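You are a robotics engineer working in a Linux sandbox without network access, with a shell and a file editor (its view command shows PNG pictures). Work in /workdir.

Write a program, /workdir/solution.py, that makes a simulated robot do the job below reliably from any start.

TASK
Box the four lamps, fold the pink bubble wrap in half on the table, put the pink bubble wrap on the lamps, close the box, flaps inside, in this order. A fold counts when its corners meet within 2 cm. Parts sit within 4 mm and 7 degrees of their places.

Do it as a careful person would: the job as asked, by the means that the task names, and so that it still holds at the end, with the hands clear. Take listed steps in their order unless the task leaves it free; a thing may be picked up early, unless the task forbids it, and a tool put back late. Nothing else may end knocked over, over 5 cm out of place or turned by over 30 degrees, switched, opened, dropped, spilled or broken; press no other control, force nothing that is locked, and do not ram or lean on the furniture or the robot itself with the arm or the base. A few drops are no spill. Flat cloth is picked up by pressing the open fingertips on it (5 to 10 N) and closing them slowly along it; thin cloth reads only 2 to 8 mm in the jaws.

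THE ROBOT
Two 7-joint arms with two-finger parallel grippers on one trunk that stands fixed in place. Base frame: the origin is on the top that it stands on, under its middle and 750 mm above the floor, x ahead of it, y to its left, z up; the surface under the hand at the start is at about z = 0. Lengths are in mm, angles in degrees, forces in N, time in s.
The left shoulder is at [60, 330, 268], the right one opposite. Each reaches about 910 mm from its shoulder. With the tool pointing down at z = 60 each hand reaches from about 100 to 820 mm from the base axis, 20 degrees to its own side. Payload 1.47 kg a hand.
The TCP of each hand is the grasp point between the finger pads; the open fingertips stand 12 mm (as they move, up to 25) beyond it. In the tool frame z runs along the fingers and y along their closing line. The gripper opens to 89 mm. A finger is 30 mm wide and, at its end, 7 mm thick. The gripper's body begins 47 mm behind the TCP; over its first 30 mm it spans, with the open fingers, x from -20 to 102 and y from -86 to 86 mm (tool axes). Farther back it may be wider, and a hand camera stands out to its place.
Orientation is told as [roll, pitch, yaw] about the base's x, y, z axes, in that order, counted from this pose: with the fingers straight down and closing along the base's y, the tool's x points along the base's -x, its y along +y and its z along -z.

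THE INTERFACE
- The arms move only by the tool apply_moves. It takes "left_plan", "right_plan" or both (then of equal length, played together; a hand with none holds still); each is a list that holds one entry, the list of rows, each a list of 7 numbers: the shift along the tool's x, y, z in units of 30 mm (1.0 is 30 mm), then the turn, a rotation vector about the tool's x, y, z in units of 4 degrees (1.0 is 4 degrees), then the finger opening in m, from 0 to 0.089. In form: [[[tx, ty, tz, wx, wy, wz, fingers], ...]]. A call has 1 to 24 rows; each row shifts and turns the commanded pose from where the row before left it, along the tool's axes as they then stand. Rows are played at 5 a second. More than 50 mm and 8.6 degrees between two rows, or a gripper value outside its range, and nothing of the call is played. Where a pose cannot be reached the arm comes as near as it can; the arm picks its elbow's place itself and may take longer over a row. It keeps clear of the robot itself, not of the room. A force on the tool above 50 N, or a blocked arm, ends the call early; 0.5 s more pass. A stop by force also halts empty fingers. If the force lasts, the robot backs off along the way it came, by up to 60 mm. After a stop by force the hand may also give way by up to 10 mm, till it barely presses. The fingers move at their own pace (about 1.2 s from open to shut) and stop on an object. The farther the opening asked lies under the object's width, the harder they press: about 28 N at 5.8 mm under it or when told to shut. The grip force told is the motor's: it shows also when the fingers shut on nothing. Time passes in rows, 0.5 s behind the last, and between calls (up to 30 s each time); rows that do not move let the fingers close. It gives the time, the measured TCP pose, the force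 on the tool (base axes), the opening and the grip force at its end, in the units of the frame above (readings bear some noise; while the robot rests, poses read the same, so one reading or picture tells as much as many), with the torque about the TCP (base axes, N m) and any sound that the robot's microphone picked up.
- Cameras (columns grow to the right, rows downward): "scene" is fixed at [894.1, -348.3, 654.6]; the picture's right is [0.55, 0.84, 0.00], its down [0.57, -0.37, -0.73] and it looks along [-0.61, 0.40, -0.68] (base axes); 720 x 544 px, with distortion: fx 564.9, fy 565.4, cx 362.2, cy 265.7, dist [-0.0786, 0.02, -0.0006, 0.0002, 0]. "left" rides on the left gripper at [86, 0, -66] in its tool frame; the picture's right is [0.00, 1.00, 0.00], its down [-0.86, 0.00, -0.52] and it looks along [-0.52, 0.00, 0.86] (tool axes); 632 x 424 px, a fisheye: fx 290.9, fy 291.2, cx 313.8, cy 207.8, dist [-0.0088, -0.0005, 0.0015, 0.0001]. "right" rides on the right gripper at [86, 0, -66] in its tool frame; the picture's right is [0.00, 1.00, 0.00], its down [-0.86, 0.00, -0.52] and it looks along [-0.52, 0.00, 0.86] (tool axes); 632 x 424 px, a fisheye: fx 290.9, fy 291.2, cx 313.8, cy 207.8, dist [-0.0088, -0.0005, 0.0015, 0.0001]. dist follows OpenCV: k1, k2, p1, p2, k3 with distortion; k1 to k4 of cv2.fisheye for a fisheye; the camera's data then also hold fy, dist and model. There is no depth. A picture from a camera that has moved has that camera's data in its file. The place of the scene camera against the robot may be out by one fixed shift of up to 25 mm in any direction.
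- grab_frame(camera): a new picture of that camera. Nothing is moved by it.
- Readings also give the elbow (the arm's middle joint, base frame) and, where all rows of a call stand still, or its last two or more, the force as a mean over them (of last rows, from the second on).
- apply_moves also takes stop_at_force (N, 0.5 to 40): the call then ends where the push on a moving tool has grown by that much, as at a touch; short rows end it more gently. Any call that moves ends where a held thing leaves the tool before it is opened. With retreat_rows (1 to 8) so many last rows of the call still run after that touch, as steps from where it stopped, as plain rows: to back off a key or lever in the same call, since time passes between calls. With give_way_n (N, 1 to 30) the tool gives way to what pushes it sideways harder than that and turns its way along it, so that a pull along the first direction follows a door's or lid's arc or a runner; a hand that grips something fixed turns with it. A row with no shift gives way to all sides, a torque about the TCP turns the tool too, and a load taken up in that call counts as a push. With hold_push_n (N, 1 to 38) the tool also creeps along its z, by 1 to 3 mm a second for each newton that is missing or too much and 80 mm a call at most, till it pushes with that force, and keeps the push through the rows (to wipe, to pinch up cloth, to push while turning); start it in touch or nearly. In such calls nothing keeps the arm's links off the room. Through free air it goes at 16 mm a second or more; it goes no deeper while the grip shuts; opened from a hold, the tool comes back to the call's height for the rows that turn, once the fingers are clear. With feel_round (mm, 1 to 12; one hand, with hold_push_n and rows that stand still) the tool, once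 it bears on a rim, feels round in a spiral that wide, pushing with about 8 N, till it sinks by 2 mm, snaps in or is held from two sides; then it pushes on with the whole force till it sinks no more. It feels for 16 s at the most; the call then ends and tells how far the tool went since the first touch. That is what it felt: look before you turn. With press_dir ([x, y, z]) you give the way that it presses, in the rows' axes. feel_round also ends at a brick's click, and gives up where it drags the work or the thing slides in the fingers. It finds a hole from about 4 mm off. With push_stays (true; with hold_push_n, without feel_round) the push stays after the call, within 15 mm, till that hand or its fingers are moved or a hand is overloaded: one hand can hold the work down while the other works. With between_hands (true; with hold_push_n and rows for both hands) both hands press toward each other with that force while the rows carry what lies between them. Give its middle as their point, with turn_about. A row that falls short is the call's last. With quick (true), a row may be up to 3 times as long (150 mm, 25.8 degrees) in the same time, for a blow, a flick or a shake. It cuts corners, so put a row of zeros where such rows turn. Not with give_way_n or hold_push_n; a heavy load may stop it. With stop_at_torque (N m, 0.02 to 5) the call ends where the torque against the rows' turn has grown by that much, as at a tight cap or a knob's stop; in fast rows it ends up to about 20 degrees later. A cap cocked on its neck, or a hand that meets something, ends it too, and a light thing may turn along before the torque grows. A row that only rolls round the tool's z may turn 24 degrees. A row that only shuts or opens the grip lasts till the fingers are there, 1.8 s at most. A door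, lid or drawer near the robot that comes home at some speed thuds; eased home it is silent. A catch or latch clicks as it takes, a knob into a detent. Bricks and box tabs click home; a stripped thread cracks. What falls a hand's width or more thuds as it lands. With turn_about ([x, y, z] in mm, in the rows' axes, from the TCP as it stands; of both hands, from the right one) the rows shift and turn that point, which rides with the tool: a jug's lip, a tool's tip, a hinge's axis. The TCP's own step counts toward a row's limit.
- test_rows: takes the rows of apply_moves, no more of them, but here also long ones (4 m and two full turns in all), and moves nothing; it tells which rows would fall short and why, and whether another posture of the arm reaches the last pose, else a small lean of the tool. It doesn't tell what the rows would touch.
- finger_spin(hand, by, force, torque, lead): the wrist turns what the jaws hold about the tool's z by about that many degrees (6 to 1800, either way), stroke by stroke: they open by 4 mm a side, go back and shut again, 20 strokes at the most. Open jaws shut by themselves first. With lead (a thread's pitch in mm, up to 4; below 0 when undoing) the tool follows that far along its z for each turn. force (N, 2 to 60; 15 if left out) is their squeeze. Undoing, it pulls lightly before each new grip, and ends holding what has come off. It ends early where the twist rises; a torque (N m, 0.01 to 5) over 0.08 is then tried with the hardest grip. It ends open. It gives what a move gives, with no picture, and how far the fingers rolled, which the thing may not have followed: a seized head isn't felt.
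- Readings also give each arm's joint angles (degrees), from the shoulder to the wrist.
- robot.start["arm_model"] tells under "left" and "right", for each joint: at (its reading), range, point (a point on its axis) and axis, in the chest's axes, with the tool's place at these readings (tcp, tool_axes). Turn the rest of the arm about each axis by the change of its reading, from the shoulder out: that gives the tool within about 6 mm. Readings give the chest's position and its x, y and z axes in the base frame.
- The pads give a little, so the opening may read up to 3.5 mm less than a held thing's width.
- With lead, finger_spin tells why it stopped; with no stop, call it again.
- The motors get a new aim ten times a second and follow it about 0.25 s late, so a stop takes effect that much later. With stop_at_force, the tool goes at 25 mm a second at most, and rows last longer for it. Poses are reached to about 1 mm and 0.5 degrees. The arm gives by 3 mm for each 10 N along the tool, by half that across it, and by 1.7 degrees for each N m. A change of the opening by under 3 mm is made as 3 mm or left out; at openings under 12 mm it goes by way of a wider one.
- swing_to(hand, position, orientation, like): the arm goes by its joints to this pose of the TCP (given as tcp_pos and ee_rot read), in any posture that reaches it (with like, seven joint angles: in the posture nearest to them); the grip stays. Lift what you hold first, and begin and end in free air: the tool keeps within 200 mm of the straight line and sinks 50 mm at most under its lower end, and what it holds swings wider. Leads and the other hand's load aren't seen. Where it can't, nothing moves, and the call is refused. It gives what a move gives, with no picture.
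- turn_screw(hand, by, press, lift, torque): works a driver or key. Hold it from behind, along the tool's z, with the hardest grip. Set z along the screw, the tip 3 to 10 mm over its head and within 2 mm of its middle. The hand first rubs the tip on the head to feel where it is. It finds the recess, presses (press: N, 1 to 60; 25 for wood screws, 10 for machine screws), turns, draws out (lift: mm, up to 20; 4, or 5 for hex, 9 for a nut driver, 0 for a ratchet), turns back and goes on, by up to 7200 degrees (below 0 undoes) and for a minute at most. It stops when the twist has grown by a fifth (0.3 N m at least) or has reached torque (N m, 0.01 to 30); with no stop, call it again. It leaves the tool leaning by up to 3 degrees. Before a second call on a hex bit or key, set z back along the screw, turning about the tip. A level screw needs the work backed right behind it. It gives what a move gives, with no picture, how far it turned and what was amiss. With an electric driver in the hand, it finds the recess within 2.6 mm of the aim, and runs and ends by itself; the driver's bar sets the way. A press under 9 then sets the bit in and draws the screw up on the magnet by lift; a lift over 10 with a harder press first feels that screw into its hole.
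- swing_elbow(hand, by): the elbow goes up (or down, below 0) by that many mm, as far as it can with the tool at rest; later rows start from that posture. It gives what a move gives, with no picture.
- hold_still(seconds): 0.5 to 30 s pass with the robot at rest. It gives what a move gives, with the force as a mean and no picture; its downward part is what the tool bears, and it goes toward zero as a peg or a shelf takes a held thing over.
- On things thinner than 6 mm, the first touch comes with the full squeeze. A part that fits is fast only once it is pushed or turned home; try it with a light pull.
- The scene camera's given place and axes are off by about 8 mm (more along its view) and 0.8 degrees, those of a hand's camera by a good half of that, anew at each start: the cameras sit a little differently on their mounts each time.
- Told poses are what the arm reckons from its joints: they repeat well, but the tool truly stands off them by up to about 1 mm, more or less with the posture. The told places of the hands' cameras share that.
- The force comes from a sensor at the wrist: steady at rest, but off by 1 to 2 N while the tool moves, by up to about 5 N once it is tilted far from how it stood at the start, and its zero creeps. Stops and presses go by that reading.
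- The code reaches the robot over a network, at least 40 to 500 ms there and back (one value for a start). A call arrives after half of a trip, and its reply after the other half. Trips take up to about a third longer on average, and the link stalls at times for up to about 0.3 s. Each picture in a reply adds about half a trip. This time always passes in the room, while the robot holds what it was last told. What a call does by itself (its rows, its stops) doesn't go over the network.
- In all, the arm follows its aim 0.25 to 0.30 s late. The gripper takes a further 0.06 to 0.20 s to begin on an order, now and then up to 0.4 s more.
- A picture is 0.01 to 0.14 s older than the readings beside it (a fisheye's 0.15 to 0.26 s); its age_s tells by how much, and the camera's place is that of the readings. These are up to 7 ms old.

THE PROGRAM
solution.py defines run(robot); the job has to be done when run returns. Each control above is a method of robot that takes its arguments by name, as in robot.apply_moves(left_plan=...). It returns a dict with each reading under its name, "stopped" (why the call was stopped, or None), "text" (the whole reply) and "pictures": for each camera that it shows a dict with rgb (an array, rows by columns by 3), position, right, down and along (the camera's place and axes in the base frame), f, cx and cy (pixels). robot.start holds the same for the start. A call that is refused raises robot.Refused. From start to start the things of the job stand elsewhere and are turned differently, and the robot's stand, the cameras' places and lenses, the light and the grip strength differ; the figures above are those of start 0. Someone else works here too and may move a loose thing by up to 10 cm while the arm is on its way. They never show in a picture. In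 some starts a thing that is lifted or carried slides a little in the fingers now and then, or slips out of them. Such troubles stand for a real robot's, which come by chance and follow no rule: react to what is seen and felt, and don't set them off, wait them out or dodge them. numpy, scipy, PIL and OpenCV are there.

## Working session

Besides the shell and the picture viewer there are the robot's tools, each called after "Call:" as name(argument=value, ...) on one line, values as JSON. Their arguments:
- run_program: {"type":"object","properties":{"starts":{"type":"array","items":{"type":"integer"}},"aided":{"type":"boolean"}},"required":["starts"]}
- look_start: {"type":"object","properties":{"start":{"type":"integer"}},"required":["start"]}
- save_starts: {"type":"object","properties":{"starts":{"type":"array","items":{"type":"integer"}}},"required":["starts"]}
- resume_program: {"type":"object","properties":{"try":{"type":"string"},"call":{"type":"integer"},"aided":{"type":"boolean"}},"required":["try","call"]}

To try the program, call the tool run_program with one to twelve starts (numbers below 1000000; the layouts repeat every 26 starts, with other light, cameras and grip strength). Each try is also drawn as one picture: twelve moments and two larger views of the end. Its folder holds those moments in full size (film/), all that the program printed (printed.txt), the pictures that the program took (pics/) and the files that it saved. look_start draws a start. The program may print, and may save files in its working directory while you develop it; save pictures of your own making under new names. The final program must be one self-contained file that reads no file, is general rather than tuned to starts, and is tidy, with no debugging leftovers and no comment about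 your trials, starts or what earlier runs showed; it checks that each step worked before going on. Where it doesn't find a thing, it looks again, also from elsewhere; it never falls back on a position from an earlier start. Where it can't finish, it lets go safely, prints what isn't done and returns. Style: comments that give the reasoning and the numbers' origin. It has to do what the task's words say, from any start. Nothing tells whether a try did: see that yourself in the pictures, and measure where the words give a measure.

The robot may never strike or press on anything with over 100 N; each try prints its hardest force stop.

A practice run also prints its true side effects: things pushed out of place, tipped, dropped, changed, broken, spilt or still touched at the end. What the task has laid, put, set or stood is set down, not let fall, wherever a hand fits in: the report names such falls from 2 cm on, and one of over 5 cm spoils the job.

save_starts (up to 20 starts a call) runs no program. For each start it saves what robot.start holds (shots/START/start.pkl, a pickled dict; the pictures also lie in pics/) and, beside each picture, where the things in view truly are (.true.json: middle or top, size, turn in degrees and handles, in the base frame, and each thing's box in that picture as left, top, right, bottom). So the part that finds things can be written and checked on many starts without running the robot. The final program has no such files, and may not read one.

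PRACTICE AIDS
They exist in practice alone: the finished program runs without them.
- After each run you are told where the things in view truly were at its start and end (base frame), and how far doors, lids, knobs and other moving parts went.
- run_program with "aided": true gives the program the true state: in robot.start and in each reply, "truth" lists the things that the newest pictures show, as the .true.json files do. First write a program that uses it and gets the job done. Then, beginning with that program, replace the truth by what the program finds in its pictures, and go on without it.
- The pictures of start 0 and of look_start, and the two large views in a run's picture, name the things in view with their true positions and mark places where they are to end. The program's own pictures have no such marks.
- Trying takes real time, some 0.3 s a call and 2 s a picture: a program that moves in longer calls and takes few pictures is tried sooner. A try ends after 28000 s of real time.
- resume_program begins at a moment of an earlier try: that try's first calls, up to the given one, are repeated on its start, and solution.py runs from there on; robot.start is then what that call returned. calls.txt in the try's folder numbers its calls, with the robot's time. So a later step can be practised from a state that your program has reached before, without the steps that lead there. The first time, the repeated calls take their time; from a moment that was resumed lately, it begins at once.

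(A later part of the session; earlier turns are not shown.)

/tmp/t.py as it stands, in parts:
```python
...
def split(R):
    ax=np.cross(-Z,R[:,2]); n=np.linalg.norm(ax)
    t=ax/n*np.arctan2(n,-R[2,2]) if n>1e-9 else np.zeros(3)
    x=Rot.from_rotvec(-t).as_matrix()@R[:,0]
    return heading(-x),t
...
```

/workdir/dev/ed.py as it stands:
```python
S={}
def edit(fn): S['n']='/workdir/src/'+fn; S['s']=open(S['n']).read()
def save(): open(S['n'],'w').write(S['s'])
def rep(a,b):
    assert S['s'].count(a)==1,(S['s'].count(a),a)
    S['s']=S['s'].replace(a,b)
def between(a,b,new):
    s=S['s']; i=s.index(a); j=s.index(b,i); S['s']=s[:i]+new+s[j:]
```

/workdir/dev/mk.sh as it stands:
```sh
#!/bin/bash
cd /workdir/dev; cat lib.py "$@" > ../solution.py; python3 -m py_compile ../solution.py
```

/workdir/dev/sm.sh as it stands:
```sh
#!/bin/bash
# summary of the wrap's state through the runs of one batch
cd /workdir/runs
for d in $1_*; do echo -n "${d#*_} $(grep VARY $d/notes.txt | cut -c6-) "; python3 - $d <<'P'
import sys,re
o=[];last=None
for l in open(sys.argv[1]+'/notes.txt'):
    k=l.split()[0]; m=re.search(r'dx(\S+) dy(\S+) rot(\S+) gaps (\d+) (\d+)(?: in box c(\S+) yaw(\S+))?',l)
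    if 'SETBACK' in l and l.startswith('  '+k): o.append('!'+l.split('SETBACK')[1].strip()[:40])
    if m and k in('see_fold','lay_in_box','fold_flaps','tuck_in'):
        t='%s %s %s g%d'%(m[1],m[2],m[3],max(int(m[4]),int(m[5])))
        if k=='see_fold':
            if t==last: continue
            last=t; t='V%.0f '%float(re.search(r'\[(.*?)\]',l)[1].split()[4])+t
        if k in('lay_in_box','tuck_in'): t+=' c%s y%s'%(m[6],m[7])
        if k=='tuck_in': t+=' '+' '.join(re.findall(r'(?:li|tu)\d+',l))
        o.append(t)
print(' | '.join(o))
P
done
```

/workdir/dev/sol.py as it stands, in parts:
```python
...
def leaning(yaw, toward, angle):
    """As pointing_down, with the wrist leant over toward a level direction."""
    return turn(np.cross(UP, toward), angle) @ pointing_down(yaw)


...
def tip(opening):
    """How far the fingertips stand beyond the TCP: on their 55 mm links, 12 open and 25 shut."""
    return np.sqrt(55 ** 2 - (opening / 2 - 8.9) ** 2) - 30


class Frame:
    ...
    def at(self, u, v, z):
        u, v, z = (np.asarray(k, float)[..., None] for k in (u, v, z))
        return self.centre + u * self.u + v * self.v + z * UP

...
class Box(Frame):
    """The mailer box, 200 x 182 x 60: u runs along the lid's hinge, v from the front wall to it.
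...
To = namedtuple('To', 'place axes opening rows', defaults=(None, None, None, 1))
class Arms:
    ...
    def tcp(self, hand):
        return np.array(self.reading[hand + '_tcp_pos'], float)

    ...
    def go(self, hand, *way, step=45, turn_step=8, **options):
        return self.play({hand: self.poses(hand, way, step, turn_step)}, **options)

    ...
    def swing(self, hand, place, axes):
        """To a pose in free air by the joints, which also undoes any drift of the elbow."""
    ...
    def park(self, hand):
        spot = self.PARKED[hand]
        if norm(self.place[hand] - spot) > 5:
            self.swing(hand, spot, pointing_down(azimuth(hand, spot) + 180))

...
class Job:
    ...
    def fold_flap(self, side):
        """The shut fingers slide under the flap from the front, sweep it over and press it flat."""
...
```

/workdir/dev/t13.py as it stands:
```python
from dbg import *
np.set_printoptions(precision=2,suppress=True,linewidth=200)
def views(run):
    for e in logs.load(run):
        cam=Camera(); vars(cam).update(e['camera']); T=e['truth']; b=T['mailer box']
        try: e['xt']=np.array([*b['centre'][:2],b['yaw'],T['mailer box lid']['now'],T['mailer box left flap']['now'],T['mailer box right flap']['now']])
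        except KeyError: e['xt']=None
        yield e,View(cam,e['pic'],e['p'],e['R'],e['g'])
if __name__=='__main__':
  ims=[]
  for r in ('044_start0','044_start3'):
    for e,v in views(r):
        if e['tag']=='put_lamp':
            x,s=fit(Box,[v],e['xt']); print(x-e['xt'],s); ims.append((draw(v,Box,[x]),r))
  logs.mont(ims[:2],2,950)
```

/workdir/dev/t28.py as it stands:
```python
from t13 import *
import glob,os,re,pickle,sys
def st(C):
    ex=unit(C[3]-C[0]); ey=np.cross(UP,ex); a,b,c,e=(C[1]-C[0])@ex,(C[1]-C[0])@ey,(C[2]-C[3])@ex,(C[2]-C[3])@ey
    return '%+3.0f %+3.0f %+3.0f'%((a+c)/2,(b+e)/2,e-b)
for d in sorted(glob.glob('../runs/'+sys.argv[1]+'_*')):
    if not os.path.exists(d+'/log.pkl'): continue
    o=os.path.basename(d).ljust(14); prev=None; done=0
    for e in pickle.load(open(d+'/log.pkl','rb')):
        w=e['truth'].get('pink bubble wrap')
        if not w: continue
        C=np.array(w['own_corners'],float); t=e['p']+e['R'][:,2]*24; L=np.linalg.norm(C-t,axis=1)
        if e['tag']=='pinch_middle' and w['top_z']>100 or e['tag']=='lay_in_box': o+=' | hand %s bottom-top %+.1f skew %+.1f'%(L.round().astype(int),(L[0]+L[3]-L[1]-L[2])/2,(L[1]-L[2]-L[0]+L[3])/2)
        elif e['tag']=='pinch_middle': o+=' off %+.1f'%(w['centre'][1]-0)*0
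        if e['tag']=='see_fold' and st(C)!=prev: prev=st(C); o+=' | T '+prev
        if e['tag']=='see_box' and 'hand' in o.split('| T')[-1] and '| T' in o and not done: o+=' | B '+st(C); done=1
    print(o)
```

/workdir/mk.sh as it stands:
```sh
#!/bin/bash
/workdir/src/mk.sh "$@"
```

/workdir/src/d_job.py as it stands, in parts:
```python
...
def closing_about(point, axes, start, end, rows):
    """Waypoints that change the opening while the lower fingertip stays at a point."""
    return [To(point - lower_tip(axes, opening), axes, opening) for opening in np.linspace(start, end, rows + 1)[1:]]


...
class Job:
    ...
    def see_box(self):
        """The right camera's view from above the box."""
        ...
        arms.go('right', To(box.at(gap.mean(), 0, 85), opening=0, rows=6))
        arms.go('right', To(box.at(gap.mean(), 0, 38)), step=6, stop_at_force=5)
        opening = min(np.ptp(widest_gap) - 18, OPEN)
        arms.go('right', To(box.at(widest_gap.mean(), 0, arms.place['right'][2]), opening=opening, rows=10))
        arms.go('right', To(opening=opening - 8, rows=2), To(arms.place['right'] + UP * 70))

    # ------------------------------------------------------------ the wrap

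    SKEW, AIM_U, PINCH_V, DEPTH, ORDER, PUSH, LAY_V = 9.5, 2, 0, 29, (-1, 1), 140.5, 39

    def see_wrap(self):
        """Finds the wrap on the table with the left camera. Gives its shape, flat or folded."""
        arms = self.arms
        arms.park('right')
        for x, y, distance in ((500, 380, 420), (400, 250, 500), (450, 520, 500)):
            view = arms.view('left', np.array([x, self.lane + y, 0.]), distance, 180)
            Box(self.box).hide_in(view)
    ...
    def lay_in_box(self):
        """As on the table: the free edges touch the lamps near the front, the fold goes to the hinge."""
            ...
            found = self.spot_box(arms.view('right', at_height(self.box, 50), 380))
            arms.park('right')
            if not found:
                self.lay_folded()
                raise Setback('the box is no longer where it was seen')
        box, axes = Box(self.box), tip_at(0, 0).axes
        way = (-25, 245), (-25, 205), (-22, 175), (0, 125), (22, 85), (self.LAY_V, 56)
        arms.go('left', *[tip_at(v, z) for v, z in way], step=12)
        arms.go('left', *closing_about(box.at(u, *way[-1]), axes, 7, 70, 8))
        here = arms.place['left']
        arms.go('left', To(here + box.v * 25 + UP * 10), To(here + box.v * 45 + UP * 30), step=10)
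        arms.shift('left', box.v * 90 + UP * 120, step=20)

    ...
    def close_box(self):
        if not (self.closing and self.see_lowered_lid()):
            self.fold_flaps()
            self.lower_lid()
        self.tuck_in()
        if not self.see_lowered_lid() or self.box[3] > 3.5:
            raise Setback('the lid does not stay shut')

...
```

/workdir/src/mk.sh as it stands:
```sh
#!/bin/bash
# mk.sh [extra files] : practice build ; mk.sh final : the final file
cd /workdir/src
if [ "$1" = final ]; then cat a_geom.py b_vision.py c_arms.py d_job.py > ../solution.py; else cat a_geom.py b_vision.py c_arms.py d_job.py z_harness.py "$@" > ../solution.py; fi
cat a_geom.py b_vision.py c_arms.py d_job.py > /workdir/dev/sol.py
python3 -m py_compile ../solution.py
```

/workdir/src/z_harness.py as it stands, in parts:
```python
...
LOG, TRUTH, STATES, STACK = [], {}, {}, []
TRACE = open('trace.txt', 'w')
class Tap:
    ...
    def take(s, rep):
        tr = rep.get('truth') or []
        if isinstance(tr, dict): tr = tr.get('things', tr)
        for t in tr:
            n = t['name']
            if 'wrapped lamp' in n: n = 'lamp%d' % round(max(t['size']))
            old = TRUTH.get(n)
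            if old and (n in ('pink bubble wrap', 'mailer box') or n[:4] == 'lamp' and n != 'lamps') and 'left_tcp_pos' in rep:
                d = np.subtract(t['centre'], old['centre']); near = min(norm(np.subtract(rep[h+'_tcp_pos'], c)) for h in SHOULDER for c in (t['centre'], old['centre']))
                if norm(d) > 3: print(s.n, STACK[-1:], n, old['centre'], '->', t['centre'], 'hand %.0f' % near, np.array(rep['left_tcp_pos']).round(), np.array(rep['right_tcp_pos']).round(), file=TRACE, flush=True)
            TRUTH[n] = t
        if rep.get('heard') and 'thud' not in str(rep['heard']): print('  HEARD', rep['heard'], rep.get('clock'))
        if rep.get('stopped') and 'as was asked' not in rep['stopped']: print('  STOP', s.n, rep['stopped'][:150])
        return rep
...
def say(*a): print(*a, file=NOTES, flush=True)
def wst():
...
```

```bash
cd /workdir; dev/sm.sh 057; python3 dev/t28.py 057; grep -h SETBACK runs/057*/notes.txt
```

```text
start1046  V132 -6 +6 +11 g14 | -6 +3 +14 g14 c(2,-11) y-3 | -4 +7 +18 g19 | -4 +5 +20 g17 c(1,-8) y-1 li1 tu88
start1048  V136 -2 -7 +12 g13 | -4 -4 +9 g10 c(6,-8) y0 | -4 +3 +14 g13 | -3 -2 +18 g12 c(5,-2) y0 li0 tu88
start1049  V131 -4 +6 +12 g14 | -6 -4 +10 g12 c(5,-10) y-1 | -2 +4 +20 g16 | -0 +2 +23 g15 c(4,-6) y-1 li0 tu87
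start1050  V132 +2 +4 +18 g14 | +4 -1 +22 g14 c(5,-7) y-5 | +1 +6 +22 g18 | +2 +4 +25 g18 c(-3,-2) y-3 li1 tu88
start1051  V134 -5 -7 +8 g13 | -2 -4 +13 g11 c(5,-5) y-1 | -4 +2 +17 g13 | -2 -1 +22 g13 c(4,1) y0 li0 tu88
start1052  V136 -3 -14 +10 g19 | -4 -8 +10 g14 c(4,-11) y-2 | -3 +4 +18 g16 | -0 +2 +23 g15 c(2,-4) y-2 li0 tu87
start1054  V134 +0 -4 +13 g12 | +2 +4 +18 g14 c(9,-3) y-1 | -4 +6 +13 g16 | -2 +4 +18 g15 c(3,0) y0 li0 tu87
start1055  V133 -2 +9 +14 g18 | -2 +7 +16 g17 c(3,-9) y-3 | -2 +10 +19 g21 | -2 +6 +21 g18 c(-4,-6) y-3 li0 tu87
start1056  V131 -6 +6 +12 g15 | -6 +1 +12 g12 c(4,-7) y-2 | -4 +6 +19 g18 | -2 +2 +23 g16 c(3,-3) y-2 li0 tu88
start1057  V138 +0 -7 +10 g12 | +0 +2 +9 g9 c(7,-6) y0 | -6 +8 +8 g15 | -6 +4 +9 g13 c(3,1) y1 li0 tu88
start1058  V136 -2 -8 +10 g13 | +0 +2 +15 g11 c(7,-1) y0 | -3 +6 +15 g16 | -1 +4 +19 g16 c(3,3) y1 li0 tu88
start1060  V132 -1 +4 +16 g14 | -1 +5 +18 g16 c(5,-7) y-1 | -2 +10 +22 g23 | -0 +9 +26 g24 c(4,-5) y-2 li0 tu87
```

```bash
cd /workdir; for s in 1060 1052 1057 1055 1048; do echo $s; grep -E "^ *(holds_wrap|lay_in_box|fold_flap |lower_lid|tuck_in)" runs/057_start$s/notes.txt | grep "in box" | sed -E 's/boxerr.*//; s/[0-9]+-[0-9]+ t[0-9]+//' | cut -c1-170; done; ls x; grep -n "pink" runs/057_start1060/trace.txt | tail -22 | cut -c1-200
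```

```text
1060
    holds_wrap  True wrap top262 dx-1 dy-32 rot+3 gaps 38 46 in box c(4,-42) yaw6 (-79,-56,136) (-77,-91,151) (86,-68,150) (76,-36,117) 
  lay_in_box   wrap top85 dx-1 dy+5 rot+18 gaps 5 16 in box c(5,-7) yaw-1 (-74,-73,39) (-75,-77,42) (89,-62,50) (91,-78,45) 
    fold_flap   wrap top91 dx+4 dy+10 rot+29 gaps 8 27 in box c(6,-3) yaw-1 (-73,-72,38) (-68,-77,42) (93,-52,56) (91,-77,46) 
    fold_flap   wrap top73 dx-2 dy+10 rot+22 gaps 5 23 in box c(3,-4) yaw-1 (-75,-74,38) (-77,-75,42) (87,-56,50) (90,-79,44) 
  lower_lid   wrap top60 dx-1 dy+8 rot+23 gaps 6 21 in box c(3,-4) yaw-1 (-75,-74,40) (-76,-78,44) (88,-58,50) (90,-79,45) 
  tuck_in   wrap top57 dx-0 dy+9 rot+26 gaps 6 24 in box c(4,-5) yaw-2 (-75,-74,40) (-75,-79,44) (89,-56,50) (90,-80,45) 
1052
    holds_wrap  True wrap top266 dx-8 dy-28 rot-10 gaps 29 44 in box c(1,-45) yaw7 (-79,-67,145) (-85,-92,159) (79,-80,152) (76,-45,124) 
  lay_in_box   wrap top88 dx-4 dy-8 rot+10 gaps 14 7 in box c(4,-11) yaw-2 (-76,-69,39) (-81,-82,37) (83,-80,48) (89,-77,45) 
    fold_flap   wrap top92 dx+4 dy+4 rot+29 gaps 13 19 in box c(6,-5) yaw-3 (-76,-68,39) (-70,-80,40) (93,-59,52) (89,-78,46) 
    fold_flap   wrap top74 dx-3 dy+4 rot+18 gaps 7 16 in box c(1,-5) yaw-1 (-77,-72,37) (-80,-77,41) (84,-62,50) (88,-77,44) 
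  lower_lid   wrap top60 dx-2 dy+2 rot+20 gaps 9 14 in box c(2,-4) yaw-1 (-77,-71,40) (-78,-79,43) (85,-62,50) (88,-76,45) 
  tuck_in   wrap top57 dx-0 dy+2 rot+23 gaps 11 15 in box c(2,-4) yaw-2 (-77,-70,40) (-78,-80,44) (86,-61,50) (87,-76,45) 
1057
    holds_wrap  True wrap top268 dx-2 dy-22 rot-5 gaps 26 40 in box c(4,-48) yaw7 (-74,-78,143) (-76,-98,160) (88,-81,161) (80,-56,130) 
  lay_in_box   wrap top86 dx+0 dy+2 rot+9 gaps 4 9 in box c(7,-6) yaw0 (-72,-74,38) (-72,-77,41) (92,-65,50) (93,-73,45) 
    fold_flap   wrap top89 dx+1 dy+8 rot+17 gaps 6 17 in box c(9,-1) yaw-1 (-71,-71,37) (-69,-73,42) (94,-58,53) (93,-74,46) 
    fold_flap   wrap top74 dx-6 dy+8 rot+8 gaps 9 15 in box c(2,0) yaw1 (-71,-74,38) (-78,-70,43) (86,-58,50) (93,-70,44) 
  lower_lid   wrap top60 dx-6 dy+5 rot+8 gaps 7 12 in box c(3,0) yaw1 (-71,-74,40) (-77,-73,44) (86,-60,50) (93,-69,45) 
  tuck_in   wrap top57 dx-6 dy+4 rot+9 gaps 7 13 in box c(3,1) yaw1 (-71,-72,40) (-77,-73,44) (86,-59,50) (93,-69,45) 
1055
    holds_wrap  True wrap top261 dx-4 dy-44 rot-1 gaps 49 58 in box c(2,-46) yaw2 (-80,-48,131) (-84,-92,153) (81,-86,150) (77,-40,114) 
  lay_in_box   wrap top87 dx-2 dy+7 rot+16 gaps 5 17 in box c(3,-9) yaw-3 (-79,-73,38) (-82,-74,42) (83,-68,50) (86,-84,44) 
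    fold_flap   wrap top91 dx+6 dy+12 rot+31 gaps 9 30 in box c(6,-6) yaw-5 (-79,-70,38) (-72,-75,41) (92,-58,55) (85,-86,44) 
    fold_flap   wrap top74 dx-2 dy+10 rot+19 gaps 5 21 in box c(-4,-7) yaw-2 (-84,-76,38) (-87,-75,42) (78,-62,50) (81,-83,43) 
  lower_lid   wrap top60 dx-2 dy+6 rot+19 gaps 6 17 in box c(-4,-7) yaw-3 (-85,-74,40) (-87,-78,44) (78,-67,50) (80,-83,44) 
  tuck_in   wrap top57 dx-2 dy+6 rot+21 gaps 7 18 in box c(-4,-6) yaw-3 (-85,-73,40) (-87,-78,44) (78,-66,50) (80,-83,44) 
1048
    holds_wrap  True wrap top264 dx-6 dy-28 rot-13 gaps 25 42 in box c(3,-45) yaw11 (-77,-69,144) (-82,-92,151) (82,-73,143) (75,-38,120) 
  lay_in_box   wrap top86 dx-4 dy-4 rot+9 gaps 10 8 in box c(6,-8) yaw0 (-71,-71,38) (-76,-80,38) (88,-72,50) (94,-73,45) 
    fold_flap   wrap top91 dx+1 dy+1 rot+20 gaps 10 15 in box c(7,-4) yaw0 (-70,-72,37) (-68,-82,39) (94,-60,55) (94,-72,46) 
    fold_flap   wrap top74 dx-4 dy+3 rot+14 gaps 8 13 in box c(4,-3) yaw0 (-71,-73,37) (-76,-78,40) (88,-61,50) (94,-72,45) 
  lower_lid   wrap top60 dx-3 dy+0 rot+16 gaps 10 11 in box c(5,-3) yaw0 (-71,-73,39) (-74,-82,43) (89,-63,50) (94,-72,45) 
  tuck_in   wrap top57 dx-3 dy-2 rot+18 gaps 12 11 in box c(5,-2) yaw0 (-69,-72,40) (-72,-83,43) (90,-62,50) (95,-70,45) 
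b1.py
e1.py
e2.py
e3.py
p1.py
p2.py
v1.py
v2.py
v3.py
20:195 ['pinch_middle'] pink bubble wrap [491.0, 215.0, 2.0] -> [493.0, 213.0, 7.0] hand 23 [490. 213.  29.] [ 330. -480.  300.]
21:196 ['pinch_middle'] pink bubble wrap [493.0, 213.0, 7.0] -> [492.0, 211.0, 145.0] hand 61 [490. 214. 206.] [ 330. -480.  300.]
22:197 ['pinch_middle'] pink bubble wrap [492.0, 211.0, 145.0] -> [492.0, 211.0, 139.0] hand 61 [490. 214. 206.] [ 330. -480.  300.]
23:199 ['lay_folded'] pink bubble wrap [492.0, 211.0, 138.0] -> [541.0, 239.0, 121.0] hand 73 [539. 279. 182.] [ 330. -480.  300.]
24:200 ['lay_folded'] pink bubble wrap [541.0, 239.0, 121.0] -> [543.0, 374.0, 8.0] hand 72 [539. 444.  25.] [ 330. -480.  300.]
25:201 ['lay_folded'] pink bubble wrap [543.0, 374.0, 8.0] -> [542.0, 366.0, 16.0] hand 89 [538. 456.  42.] [ 330. -480.  300.]
26:202 ['lay_folded'] pink bubble wrap [542.0, 366.0, 16.0] -> [542.0, 373.0, 17.0] hand 151 [539. 481. 122.] [ 330. -480.  300.]
37:241 ['take_by_fold'] pink bubble wrap [542.0, 374.0, 17.0] -> [543.0, 356.0, 18.0] hand 37 [538. 396.  46.] [ 330. -479.  300.]
38:242 ['take_by_fold'] pink bubble wrap [543.0, 356.0, 18.0] -> [545.0, 357.0, 9.0] hand 66 [538. 421.  30.] [ 330. -479.  300.]
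39:243 ['take_by_fold'] pink bubble wrap [545.0, 357.0, 9.0] -> [544.0, 310.0, 219.0] hand 70 [541. 346. 279.] [ 330. -479.  300.]
40:244 ['lay_in_box'] pink bubble wrap [544.0, 310.0, 219.0] -> [484.0, -32.0, 204.0] hand 70 [482.   2. 265.] [ 330. -479.  300.]
41:248 ['lay_in_box'] pink bubble wrap [484.0, -31.0, 204.0] -> [487.0, 2.0, 52.0] hand 68 [482.  65.  75.] [ 330. -479.  300.]
42:249 ['lay_in_box'] pink bubble wrap [487.0, 2.0, 52.0] -> [485.0, -1.0, 59.0] hand 52 [482.  38.  93.] [ 330. -479.  300.]
43:250 ['lay_in_box'] pink bubble wrap [485.0, -1.0, 59.0] -> [485.0, 4.0, 58.0] hand 103 [482.  84. 123.] [ 330. -479.  300.]
44:262 ['fold_flap'] pink bubble wrap [485.0, 4.0, 58.0] -> [485.0, 8.0, 55.0] hand 100 [251. 590. 320.] [425. -62. 104.]
45:274 ['fold_flap'] pink bubble wrap [485.0, 8.0, 56.0] -> [481.0, 9.0, 51.0] hand 96 [251. 590. 320.] [533. -60. 104.]
46:277 ['fold_flap'] pink bubble wrap [481.0, 9.0, 50.0] -> [482.0, 9.0, 53.0] hand 182 [251. 590. 320.] [548. -93. 188.]
```

```bash
cd /workdir/src; PYTHONPATH=../dev python3 - <<'E'
from ed import *
edit('d_job.py')
rep("""        arms.go('left', *closing_about(box.at(u, *way[-1]), axes, 7, 70, 8))
""","""        opening = closing_about(box.at(u, *way[-1]), axes, 7, 70, 8)
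        arms.go('left', *[to._replace(place=to.place + box.v * self.ROLL * max(0, to.opening - 15)) for to in opening])
""")
rep("PUSH, LAY_V = 9.5, 2, 0, 29, (-1, 1), 140.5, 39","PUSH, LAY_V, ROLL = 9.5, 2, 0, 29, (-1, 1), 140.5, 39, 0")
save()
E
cat > ../dev/lay.sh <<'E'
#!/bin/bash
# lay.sh "python statements" : resumable build from lay_in_box on, for the runs of batch 057
cd /workdir/src
cat > ../x/p3.py <<P
def body(job):
    $1
    say('VARY', '''$1'''.replace('Job.', ''), NAME)
    job.lay_in_box(); job.see_box(); job.close_box()
P
python3 res.py ../x/p3.py $(for s in 1060 1055 1050 1052 1048 1046 1057 1058; do echo 057_start$s:$(grep -E "^  lay_in_box" ../runs/057_start$s/notes.txt | awk '{split($2,a,"-"); print a[1]}'); done) | tr '\n' ';'
E
chmod +x ../dev/lay.sh; ../dev/lay.sh "Job.AIM_U, Job.ROLL = 6, -.2"
```

```text
057_start1060:243 243 lay_in_box 456.9;057_start1055:224 224 lay_in_box 377.1;057_start1050:224 224 lay_in_box 411.4;057_start1052:225 225 lay_in_box 338.0;057_start1048:225 225 lay_in_box 367.0;057_start1046:224 224 lay_in_box 346.5;057_start1057:225 225 lay_in_box 351.4;057_start1058:256 256 lay_in_box 372.5;
```

Call:
resume_program(try="057_start1060", call=243, aided=true)

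```text
start 1060: the program ran to its end; ended at 669 s after 65 calls; force stops 0; side effects: none; picture: runs/058_start1060/film.png
truly, at the start (base frame, mm): mailer box middle [243.0, -55.0, 30.0], turned -100.0 degrees; long wrapped lamp middle [299.0, 357.0, 21.0], turned -93.0 degrees; short wrapped lamp middle [244.0, 281.0, 21.0], turned -97.0 degrees; long wrapped lamp middle [304.0, 208.0, 21.0], turned -91.0 degrees; long wrapped lamp middle [299.0, 113.0, 21.0], turned -85.0 degrees; pink bubble wrap middle [490.0, 215.0, 2.0], its own corners [[408.0, 370.0, 2.0], [408.0, 60.0, 3.0], [573.0, 60.0, 2.0], [573.0, 370.0, 2.0]], 100% lying open; table top [300.0, 150.0, 0.0], turned -90.0 degrees; lamps top [243.0, -55.0, 45.0], turned -100.0 degrees; marker pen middle [410.0, 570.0, 9.0], turned -70.0 degrees; green pass sticker middle [300.0, 558.0, 1.0], turned -70.0 degrees; mailer box tuck flap middle [513.0, -101.0, 74.0], turned to 68.0 degrees (shut 90.0, open 0.0); mailer box lid middle [421.0, -85.0, 60.0], turned to 180.9 degrees (shut 0.0, open 180.0); white weighing tray middle [245.0, 458.0, 13.0], turned -90.0 degrees; packing card middle [530.0, 620.0, 1.0], turned -2.0 degrees; green pass sticker middle [250.0, 555.0, 1.0], turned -80.0 degrees; sticker sheet middle [250.0, 555.0, 0.0], turned -86.0 degrees
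truly, at the end (base frame, mm): mailer box middle [480.0, 18.0, 30.0], turned 0.0 degrees; long wrapped lamp middle [551.0, 16.0, 24.0], turned 2.0 degrees; short wrapped lamp middle [461.0, 16.0, 24.0], turned -2.0 degrees; long wrapped lamp middle [508.0, 16.0, 24.0], turned -1.0 degrees; long wrapped lamp middle [409.0, 18.0, 24.0], turned 3.0 degrees; pink bubble wrap middle [483.0, 8.0, 48.0], its own corners [[405.0, -60.0, 37.0], [406.0, -66.0, 39.0], [569.0, -44.0, 50.0], [569.0, -65.0, 45.0]], 49% lying open; table top [300.0, 150.0, 0.0], turned -90.0 degrees; lamps top [480.0, 18.0, 45.0], turned 0.0 degrees; mailer box left flap middle [417.0, 20.0, 59.0], turned to 1.0 degrees (shut 0.0, open 180.0); mailer box lid middle [480.0, 20.0, 62.0], turned to 0.1 degrees (shut 0.0, open 180.0); mailer box right flap middle [543.0, 20.0, 59.0], turned to 1.0 degrees (shut 0.0, open 180.0); green pass sticker middle [250.0, 555.0, 1.0], turned -80.0 degrees; sticker sheet middle [250.0, 555.0, 0.0], turned -86.0 degrees; parcel scale tare button middle [188.0, 691.0, 19.0], slid to -0.0 (shut 0.0, open 2.0); green pass sticker middle [300.0, 558.0, 1.0], turned -70.0 degrees; green pass sticker middle [200.0, 551.0, 1.0], turned -90.0 degrees
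truly, parts that move: mailer box tuck flap turns from 90 (shut) to 0 (open) degrees: 68 at the start, 15.5 to 87.3 on the way, 87.2 at the end; mailer box lid turns from 0 (shut) to 180 (open) degrees: 180.9 at the start, 0.1 to 186.9 on the way, 0.1 at the end; parcel scale tare button slides from 0 (shut) to 2 (open) mm: -0 at the start, -0 to -0 on the way, -0 at the end; mailer box right flap turns from 0 (shut) to 180 (open) degrees: 152.1 at the start, -0 to 152.7 on the way, 1 at the end; mailer box left flap turns from 0 (shut) to 180 (open) degrees: 180.1 at the start, -0 to 180.7 on the way, 1 at the end; print key slides from 0 (shut) to 3 (open) mm: -0 at the start, -0 to -0 on the way, -0 at the end
057_start1060:243
```

Call:
resume_program(try="057_start1055", call=224, aided=true)

```text
start 1055: the program ran to its end; ended at 575 s after 65 calls; force stops 0; side effects: none; picture: runs/059_start1055/film.png
truly, at the start (base frame, mm): mailer box middle [344.0, -232.0, 30.0], turned -17.0 degrees; long wrapped lamp middle [304.0, 208.0, 21.0], turned -90.0 degrees; short wrapped lamp middle [327.0, 140.0, 21.0], turned -89.0 degrees; long wrapped lamp middle [338.0, 63.0, 21.0], turned -87.0 degrees; long wrapped lamp middle [220.0, -49.0, 21.0], turned -73.0 degrees; pink bubble wrap middle [540.0, 65.0, 2.0], its own corners [[458.0, 220.0, 2.0], [457.0, -90.0, 3.0], [622.0, -90.0, 2.0], [623.0, 220.0, 2.0]], 100% lying open; lamps top [344.0, -232.0, 45.0], turned -17.0 degrees; mailer box lid middle [398.0, -61.0, 60.0], turned to 180.9 degrees (shut 0.0, open 180.0); mailer box right flap middle [471.0, -270.0, 76.0], turned to 152.1 degrees (shut 0.0, open 180.0); mailer box left flap middle [214.0, -189.0, 58.0],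 turned to 180.1 degrees (shut 0.0, open 180.0); mailer box tuck flap middle [425.0, 29.0, 74.0], turned to 68.0 degrees (shut 90.0, open 0.0); white weighing tray middle [295.0, 308.0, 13.0], turned -90.0 degrees; green pass sticker middle [350.0, 408.0, 1.0], turned -70.0 degrees; green pass sticker middle [300.0, 405.0, 1.0], turned -80.0 degrees; sticker sheet middle [300.0, 405.0, 0.0], turned -86.0 degrees; green pass sticker middle [250.0, 401.0, 1.0], turned -90.0 degrees
truly, at the end (base frame, mm): mailer box middle [480.0, -125.0, 30.0], turned 0.0 degrees; long wrapped lamp middle [551.0, -126.0, 24.0], turned 0.0 degrees; short wrapped lamp middle [461.0, -127.0, 24.0], turned -3.0 degrees; long wrapped lamp middle [508.0, -125.0, 24.0], turned -3.0 degrees; long wrapped lamp middle [409.0, -121.0, 24.0], turned 3.0 degrees; pink bubble wrap middle [478.0, -134.0, 49.0], its own corners [[399.0, -204.0, 39.0], [397.0, -208.0, 43.0], [561.0, -192.0, 50.0], [564.0, -207.0, 44.0]], 50% lying open; table top [350.0, 0.0, 0.0], turned -90.0 degrees; lamps top [480.0, -125.0, 45.0], turned 0.0 degrees; mailer box left flap middle [417.0, -123.0, 59.0], turned to 1.0 degrees (shut 0.0, open 180.0); mailer box lid middle [480.0, -123.0, 62.0], turned to 0.0 degrees (shut 0.0, open 180.0); mailer box right flap middle [543.0, -123.0, 59.0], turned to 1.0 degrees (shut 0.0, open 180.0); parcel scale tare button middle [238.0, 541.0, 19.0], slid to -0.0 (shut 0.0, open 2.0); parcel scale middle [345.0, 615.0, 9.0], turned -90.0 degrees; green pass sticker middle [250.0, 401.0, 1.0], turned -90.0 degrees; green pass sticker middle [300.0, 405.0, 1.0], turned -80.0 degrees; sticker sheet middle [300.0, 405.0, 0.0], turned -86.0 degrees
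truly, parts that move: mailer box lid turns from 0 (shut) to 180 (open) degrees: 180.9 at the start, 0 to 187.4 on the way, 0 at the end; mailer box right flap turns from 0 (shut) to 180 (open) degrees: 152.1 at the start, -0 to 152.8 on the way, 1 at the end; mailer box left flap turns from 0 (shut) to 180 (open) degrees: 180.1 at the start, -0 to 180.6 on the way, 1 at the end; mailer box tuck flap turns from 90 (shut) to 0 (open) degrees: 68 at the start, 13.4 to 87.1 on the way, 87.1 at the end; parcel scale tare button slides from 0 (shut) to 2 (open) mm: -0 at the start, -0 to -0 on the way, -0 at the end; print key slides from 0 (shut) to 3 (open) mm: -0 at the start, -0 to -0 on the way, -0 at the end
057_start1055:224
```

Call:
resume_program(try="057_start1052", call=225, aided=true)

```text
start 1052: the program ran to its end; ended at 522 s after 65 calls; force stops 0; side effects: none; picture: runs/060_start1052/film.png
truly, at the start (base frame, mm): mailer box middle [466.0, -271.0, 30.0], turned 76.0 degrees; long wrapped lamp middle [325.0, 148.0, 21.0], turned -92.0 degrees; short wrapped lamp middle [341.0, 76.0, 21.0], turned -95.0 degrees; long wrapped lamp middle [318.0, 11.0, 21.0], turned -89.0 degrees; long wrapped lamp middle [225.0, -91.0, 21.0], turned -67.0 degrees; pink bubble wrap middle [540.0, 15.0, 2.0], its own corners [[458.0, 170.0, 2.0], [458.0, -140.0, 3.0], [622.0, -140.0, 2.0], [622.0, 170.0, 2.0]], 100% lying open; table top [350.0, -50.0, 0.0], turned -90.0 degrees; lamps top [466.0, -271.0, 45.0], turned 76.0 degrees; mailer box lid middle [292.0, -226.0, 60.0], turned to 180.9 degrees (shut 0.0, open 180.0); white weighing tray middle [295.0, 258.0, 13.0], turned -90.0 degrees; mailer box right flap middle [497.0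, -142.0, 76.0], turned to 152.1 degrees (shut 0.0, open 180.0); mailer box tuck flap middle [201.0, -204.0, 74.0], turned to 68.0 degrees (shut 90.0, open 0.0); marker pen middle [460.0, 370.0, 9.0], turned -70.0 degrees; green pass sticker middle [350.0, 359.0, 1.0], turned -70.0 degrees; green pass sticker middle [300.0, 355.0, 1.0], turned -80.0 degrees; sticker sheet middle [300.0, 355.0, 0.0], turned -86.0 degrees
truly, at the end (base frame, mm): mailer box middle [479.0, -180.0, 30.0], turned 0.0 degrees; long wrapped lamp middle [551.0, -179.0, 24.0], turned 2.0 degrees; short wrapped lamp middle [462.0, -182.0, 24.0], turned -2.0 degrees; long wrapped lamp middle [508.0, -182.0, 24.0], turned -2.0 degrees; long wrapped lamp middle [407.0, -176.0, 24.0], turned 4.0 degrees; pink bubble wrap middle [482.0, -190.0, 48.0], its own corners [[407.0, -259.0, 34.0], [403.0, -263.0, 37.0], [566.0, -245.0, 50.0], [571.0, -260.0, 44.0]], 50% lying open; table top [350.0, -50.0, 0.0], turned -90.0 degrees; lamps top [479.0, -180.0, 45.0], turned 0.0 degrees; mailer box left flap middle [416.0, -177.0, 59.0], turned to 1.0 degrees (shut 0.0, open 180.0); mailer box lid middle [479.0, -178.0, 62.0], turned to 0.3 degrees (shut 0.0, open 180.0); mailer box right flap middle [542.0, -177.0, 59.0], turned to 1.0 degrees (shut 0.0, open 180.0); parcel scale tare button middle [237.0, 491.0, 19.0], slid to -0.0 (shut 0.0, open 2.0); parcel scale middle [345.0, 565.0, 9.0], turned -90.0 degrees; green pass sticker middle [250.0, 351.0, 1.0], turned -90.0 degrees; green pass sticker middle [300.0, 355.0, 1.0], turned -80.0 degrees; sticker sheet middle [300.0, 355.0, 0.0], turned -86.0 degrees
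truly, parts that move: mailer box lid turns from 0 (shut) to 180 (open) degrees: 180.9 at the start, 0.3 to 187.9 on the way, 0.3 at the end; mailer box right flap turns from 0 (shut) to 180 (open) degrees: 152.1 at the start, -0 to 152.7 on the way, 1 at the end; mailer box tuck flap turns from 90 (shut) to 0 (open) degrees: 68 at the start, 23.4 to 87.5 on the way, 87.5 at the end; parcel scale tare button slides from 0 (shut) to 2 (open) mm: -0 at the start, -0 to -0 on the way, -0 at the end; mailer box left flap turns from 0 (shut) to 180 (open) degrees: 180.1 at the start, -0 to 180.7 on the way, 1 at the end; print key slides from 0 (shut) to 3 (open) mm: -0 at the start, -0 to -0 on the way, -0 at the end
057_start1052:225
```

```bash
cd /workdir; for b in 058 059 060; do dev/sm.sh $b; done
```

```text
start1060 AIM_U, ROLL = 6, -.2 057_start1060:243 -1 +2 +17 g14 c(5,-14) y-2 | -1 +8 +20 g20 | +0 +8 +25 g22 c(3,-10) y-1 li0 tu87
start1055 AIM_U, ROLL = 6, -.2 057_start1055:224 -2 +4 +15 g14 c(3,-13) y-2 | -2 +8 +17 g19 | -2 +5 +18 g16 c(-2,-9) y-1 li0 tu87
start1052 AIM_U, ROLL = 6, -.2 057_start1052:225 -6 -4 +7 g10 c(5,-16) y-1 | -7 +6 +13 g16 | -4 +5 +18 g17 c(3,-10) y0 li0 tu88
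```

```bash
cd /workdir; ls -ld --time-style=full-iso runs/05[4-9]* runs/060* x/p3.py | awk '{print $7,$9}' | cut -c1-8,19-; for r in 058_start1060 060_start1052; do grep -E "^ *(lay_in_box|fold_flap |lower_lid|tuck_in)" runs/$r/notes.txt | grep "in box" | sed -E 's/boxerr.*//; s/[0-9]+-[0-9]+ t[0-9]+//' | cut -c1-170; done; uptime
```

```text
22:51:03 runs/054_start872
22:59:09 runs/055_start872
23:23:28 runs/056_start899
23:49:44 runs/057_start1046
23:50:02 runs/057_start1048
23:50:21 runs/057_start1049
23:50:51 runs/057_start1050
23:49:49 runs/057_start1051
23:48:59 runs/057_start1052
23:51:42 runs/057_start1054
23:50:34 runs/057_start1055
23:51:16 runs/057_start1056
23:49:59 runs/057_start1057
23:50:36 runs/057_start1058
23:52:46 runs/057_start1060
00:18:38 runs/058_start1060
00:39:29 runs/059_start1055
00:57:14 runs/060_start1052
23:54:27 x/p3.py
lay_in_box   wrap top85 dx-1 dy+2 rot+17 gaps 6 14 in box c(5,-14) yaw-2 (-76,-77,37) (-77,-83,39) (87,-73,49) (89,-85,43) 
    fold_flap   wrap top90 dx+6 dy+9 rot+32 gaps 12 27 in box c(6,-9) yaw-3 (-75,-75,37) (-67,-83,40) (95,-59,54) (89,-84,45) 
    fold_flap   wrap top73 dx-1 dy+8 rot+20 gaps 5 20 in box c(2,-9) yaw-1 (-76,-79,37) (-76,-82,41) (87,-62,50) (89,-82,44) 
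  lower_lid   wrap top60 dx-0 dy+6 rot+22 gaps 7 19 in box c(3,-9) yaw-1 (-76,-79,39) (-76,-85,43) (88,-63,50) (89,-82,44) 
  tuck_in   wrap top57 dx+0 dy+8 rot+25 gaps 6 22 in box c(3,-10) yaw-1 (-75,-78,37) (-74,-84,39) (89,-61,50) (89,-83,45) 
lay_in_box   wrap top86 dx-6 dy-4 rot+7 gaps 10 9 in box c(5,-16) yaw-1 (-72,-78,33) (-79,-85,33) (85,-81,47) (93,-81,42) 
    fold_flap   wrap top92 dx+0 dy+5 rot+22 gaps 8 19 in box c(6,-11) yaw-2 (-73,-77,35) (-72,-84,38) (92,-66,52) (92,-83,44) 
    fold_flap   wrap top74 dx-7 dy+6 rot+13 gaps 10 16 in box c(2,-11) yaw1 (-71,-82,33) (-79,-84,38) (85,-67,49) (93,-79,43) 
  lower_lid   wrap top60 dx-6 dy+4 rot+14 gaps 8 14 in box c(3,-10) yaw1 (-72,-81,37) (-78,-85,40) (86,-67,49) (93,-78,44) 
  tuck_in   wrap top57 dx-4 dy+5 rot+18 gaps 6 17 in box c(3,-10) yaw0 (-72,-79,34) (-76,-83,37) (87,-65,50) (92,-80,44) 
 00:57:36 up 11:20,  0 users,  load average: 0.00, 0.00, 0.00
```

```bash
cd /workdir/src; python3 - <<'E'
s=open('z_harness.py').read()
s=s.replace("""        if rep.get('heard')""","""        if STACK and STACK[-1] in ('lay_in_box', 'fold_flap', 'take_by_fold', 'lay_folded', 'even_edges') and 'left_tcp_pos' in rep: print('W', s.n, STACK[-1], wst(), file=TRACE, flush=True)
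        if rep.get('heard')""")
open('z_harness.py','w').write(s)
E
cat > ../dev/lay.sh <<'E'
#!/bin/bash
cd /workdir/src
python3 res.py ../x/p3.py 057_start1060:243 057_start1055:224 057_start1052:225 >/dev/null
E
cat > ../x/p3.py <<'E'
def body(job):
    arms = job.arms
    job.lay_in_box(); job.see_box(); box = Box(job.box); job.closing = True
    arms.park('right')
    axes = leaning(box.yaw + 180, box.v, 30)
    def at(u, v, z): return To(box.at(u, v, z) - axes[:, 2] * tip(0), axes, 0)
    arms.swing('left', at(55, -45, 200).place, axes)
    arms.go('left', at(55, -45, 75)._replace(rows=5))
    arms.go('left', at(55, -45, 45), step=3, stop_at_force=1.5); say('held', arms.tcp('left'), wst())
    job.fold_flap(-1)
    arms.go('left', at(55, -45, 100), step=8); arms.go('left', at(55, -20, 220)); say('freed', wst())
    arms.park('left')
    job.fold_flap(1)
E
../dev/lay.sh
```

```text
(no output)
```

Call:
resume_program(try="057_start1060", call=243, aided=true)

```text
start 1060: the program ran to its end; ended at 557 s after 37 calls; force stops 0; side effects: none; picture: runs/061_start1060/film.png
truly, at the start (base frame, mm): mailer box middle [243.0, -55.0, 30.0], turned -100.0 degrees; long wrapped lamp middle [299.0, 357.0, 21.0], turned -93.0 degrees; short wrapped lamp middle [244.0, 281.0, 21.0], turned -97.0 degrees; long wrapped lamp middle [304.0, 208.0, 21.0], turned -91.0 degrees; long wrapped lamp middle [299.0, 113.0, 21.0], turned -85.0 degrees; pink bubble wrap middle [490.0, 215.0, 2.0], its own corners [[408.0, 370.0, 2.0], [408.0, 60.0, 3.0], [573.0, 60.0, 2.0], [573.0, 370.0, 2.0]], 100% lying open; table top [300.0, 150.0, 0.0], turned -90.0 degrees; lamps top [243.0, -55.0, 45.0], turned -100.0 degrees; marker pen middle [410.0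, 570.0, 9.0], turned -70.0 degrees; green pass sticker middle [300.0, 558.0, 1.0], turned -70.0 degrees; mailer box tuck flap middle [513.0, -101.0, 74.0], turned to 68.0 degrees (shut 90.0, open 0.0); mailer box lid middle [421.0, -85.0, 60.0], turned to 180.9 degrees (shut 0.0, open 180.0); white weighing tray middle [245.0, 458.0, 13.0], turned -90.0 degrees; packing card middle [530.0, 620.0, 1.0], turned -2.0 degrees; green pass sticker middle [250.0, 555.0, 1.0], turned -80.0 degrees; sticker sheet middle [250.0, 555.0, 0.0], turned -86.0 degrees
truly, at the end (base frame, mm): mailer box middle [480.0, 12.0, 30.0], turned 0.0 degrees; long wrapped lamp middle [552.0, 12.0, 24.0], turned 2.0 degrees; short wrapped lamp middle [462.0, 11.0, 24.0], turned -2.0 degrees; long wrapped lamp middle [509.0, 11.0, 24.0], turned -1.0 degrees; long wrapped lamp middle [409.0, 13.0, 24.0], turned 3.0 degrees; pink bubble wrap middle [485.0, 4.0, 53.0], its own corners [[410.0, -70.0, 35.0], [410.0, -71.0, 40.0], [572.0, -42.0, 50.0], [575.0, -64.0, 45.0]], 49% lying open; table top [300.0, 150.0, 0.0], turned -90.0 degrees; lamps top [480.0, 12.0, 45.0], turned 0.0 degrees; mailer box right flap middle [550.0, 15.0, 79.0], turned to 34.1 degrees (shut 0.0, open 180.0); mailer box left flap middle [410.0, 14.0, 80.0], turned to 36.3 degrees (shut 0.0, open 180.0); green pass sticker middle [250.0, 555.0, 1.0], turned -80.0 degrees; sticker sheet middle [250.0, 555.0, 0.0], turned -86.0 degrees; mailer box lid middle [480.0, 191.0, 51.0], turned to 186.9 degrees (shut 0.0, open 180.0); green pass sticker middle [300.0, 558.0, 1.0], turned -70.0 degrees; green pass sticker middle [200.0, 551.0, 1.0], turned -90.0 degrees; white weighing tray middle [245.0, 458.0, 13.0], turned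 -90.0 degrees
truly, parts that move: mailer box tuck flap turns from 90 (shut) to 0 (open) degrees: 68 at the start, 67.8 to 68 on the way, 67.8 at the end; mailer box lid turns from 0 (shut) to 180 (open) degrees: 180.9 at the start, 180.9 to 186.9 on the way, 186.9 at the end; mailer box right flap turns from 0 (shut) to 180 (open) degrees: 152.5 at the start, 2.8 to 152.9 on the way, 34.1 at the end; mailer box left flap turns from 0 (shut) to 180 (open) degrees: 180.6 at the start, 2.8 to 180.7 on the way, 36.3 at the end
057_start1060:243
```

```bash
cd /workdir; d=$(ls -d runs/* | tail -1); grep "^W" $d/trace.txt | cut -c1-170; grep -E "^(held|freed)" $d/notes.txt
```

```text
W 245 lay_in_box wrap top263 dx-2 dy-36 rot+5 gaps 43 48 in box c(4,-42) yaw6 (-78,-56,136) (-77,-95,155) (86,-70,151) (77,-36,118)
W 246 lay_in_box wrap top263 dx-2 dy-32 rot+2 gaps 37 47 in box c(3,-42) yaw6 (-79,-56,137) (-78,-90,152) (86,-68,151) (76,-36,117)
W 247 lay_in_box wrap top263 dx+0 dy-33 rot+4 gaps 39 47 in box c(3,-42) yaw6 (-80,-54,137) (-77,-90,152) (86,-68,151) (76,-36,117)
W 249 lay_in_box wrap top79 dx+4 dy+0 rot+21 gaps 12 12 in box c(7,-8) yaw0 (-73,-75,38) (-68,-86,37) (95,-66,50) (91,-77,46)
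W 250 lay_in_box wrap top87 dx-1 dy-4 rot+14 gaps 11 7 in box c(6,-13) yaw-1 (-73,-74,38) (-75,-85,37) (89,-74,49) (91,-78,44)
W 251 lay_in_box wrap top85 dx-0 dy+6 rot+17 gaps 6 16 in box c(6,-7) yaw-1 (-74,-74,38) (-74,-78,42) (90,-62,50) (91,-78,45)
W 252 lay_in_box wrap top85 dx-0 dy+6 rot+17 gaps 6 16 in box c(6,-7) yaw-1 (-74,-74,38) (-74,-78,42) (90,-62,50) (91,-78,45)
W 261 fold_flap wrap top82 dx-2 dy+6 rot+21 gaps 9 19 in box c(4,-9) yaw1 (-71,-81,38) (-72,-86,46) (90,-58,53) (94,-76,45)
W 262 fold_flap wrap top82 dx-2 dy+6 rot+21 gaps 9 19 in box c(4,-10) yaw1 (-71,-81,38) (-72,-86,46) (90,-58,53) (94,-76,45)
W 263 fold_flap wrap top84 dx-1 dy+6 rot+21 gaps 9 19 in box c(4,-10) yaw1 (-71,-81,38) (-72,-86,46) (91,-58,53) (94,-76,45)
W 264 fold_flap wrap top81 dx-0 dy+6 rot+25 gaps 23 20 in box c(5,-8) yaw0 (-72,-79,40) (-71,-86,62) (90,-58,53) (93,-77,45)
W 265 fold_flap wrap top80 dx-1 dy+6 rot+23 gaps 11 20 in box c(5,-8) yaw0 (-72,-79,39) (-72,-85,48) (90,-58,53) (93,-77,45)
W 266 fold_flap wrap top81 dx-1 dy+6 rot+23 gaps 7 20 in box c(5,-8) yaw0 (-72,-79,39) (-72,-85,43) (90,-58,53) (93,-77,45)
W 267 fold_flap wrap top80 dx-1 dy+7 rot+22 gaps 6 20 in box c(5,-8) yaw0 (-71,-79,38) (-72,-84,41) (90,-58,53) (93,-77,44)
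W 268 fold_flap wrap top80 dx-1 dy+7 rot+22 gaps 6 20 in box c(5,-9) yaw0 (-71,-79,37) (-72,-84,41) (90,-58,53) (93,-77,44)
W 272 fold_flap wrap top89 dx+1 dy+8 rot+25 gaps 7 22 in box c(5,-8) yaw0 (-72,-78,36) (-70,-83,40) (92,-55,54) (93,-77,47)
W 273 fold_flap wrap top89 dx+1 dy+8 rot+25 gaps 7 22 in box c(5,-8) yaw0 (-72,-78,36) (-70,-83,40) (92,-55,54) (93,-77,47)
W 274 fold_flap wrap top89 dx+1 dy+8 rot+25 gaps 7 22 in box c(5,-8) yaw0 (-72,-78,36) (-70,-83,40) (92,-55,54) (93,-77,47)
W 275 fold_flap wrap top89 dx+1 dy+8 rot+25 gaps 7 22 in box c(5,-8) yaw0 (-72,-78,36) (-70,-83,40) (92,-55,54) (93,-77,47)
W 276 fold_flap wrap top68 dx-2 dy+9 rot+18 gaps 6 19 in box c(4,-8) yaw2 (-70,-82,35) (-73,-83,40) (90,-57,50) (94,-76,44)
W 277 fold_flap wrap top66 dx-2 dy+8 rot+18 gaps 5 18 in box c(4,-8) yaw2 (-70,-82,36) (-73,-84,40) (90,-58,50) (94,-76,45)
W 278 fold_flap wrap top66 dx-2 dy+8 rot+18 gaps 5 18 in box c(4,-8) yaw2 (-70,-82,36) (-73,-84,40) (90,-58,50) (94,-76,45)
W 279 fold_flap wrap top74 dx-0 dy+11 rot+22 gaps 5 23 in box c(5,-8) yaw2 (-70,-82,35) (-70,-83,40) (92,-53,50) (95,-76,45)
W 280 fold_flap wrap top74 dx-0 dy+11 rot+22 gaps 5 23 in box c(5,-8) yaw2 (-70,-82,35) (-70,-83,40) (92,-53,50) (95,-76,45)
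held [535.3 -21.6  73.5] wrap top81 dx-2 dy+6 rot+21 gaps 9 19 in box c(4,-9) yaw1 (-71,-81,38) (-72,-86,46) (90,-58,52) (94,-76,45)
freed wrap top89 dx+1 dy+8 rot+25 gaps 7 22 in box c(5,-8) yaw0 (-72,-78,36) (-70,-83,40) (92,-55,54) (93,-77,47)
```

```bash
cd /workdir/src; cat > ../x/p3.py <<'E'
def body(job):
    arms = job.arms
    job.lay_in_box(); box = Box(job.box)
    axes = leaning(box.yaw + 180, box.v, 45)
    def at(u, v, z): return To(box.at(u, v, z) - axes[:, 2] * tip(0), axes, 0)
    say('S start', wst())
    for u, v, z, k in ((10, 45, 70, 14), (10, 45, 70, 20), (10, 45, 66, 28)):
        arms.go('left', at(u, v, 110)._replace(rows=5), at(u, v, z)._replace(rows=5)); say('S down', wst())
        arms.go('left', at(u, v - k, z), step=4); say('S drawn', wst())
        arms.go('left', at(u, v - k, 110), step=10); say('S up', u, v, z, k, wst())
E
../dev/lay.sh
```

```text
(no output)
```

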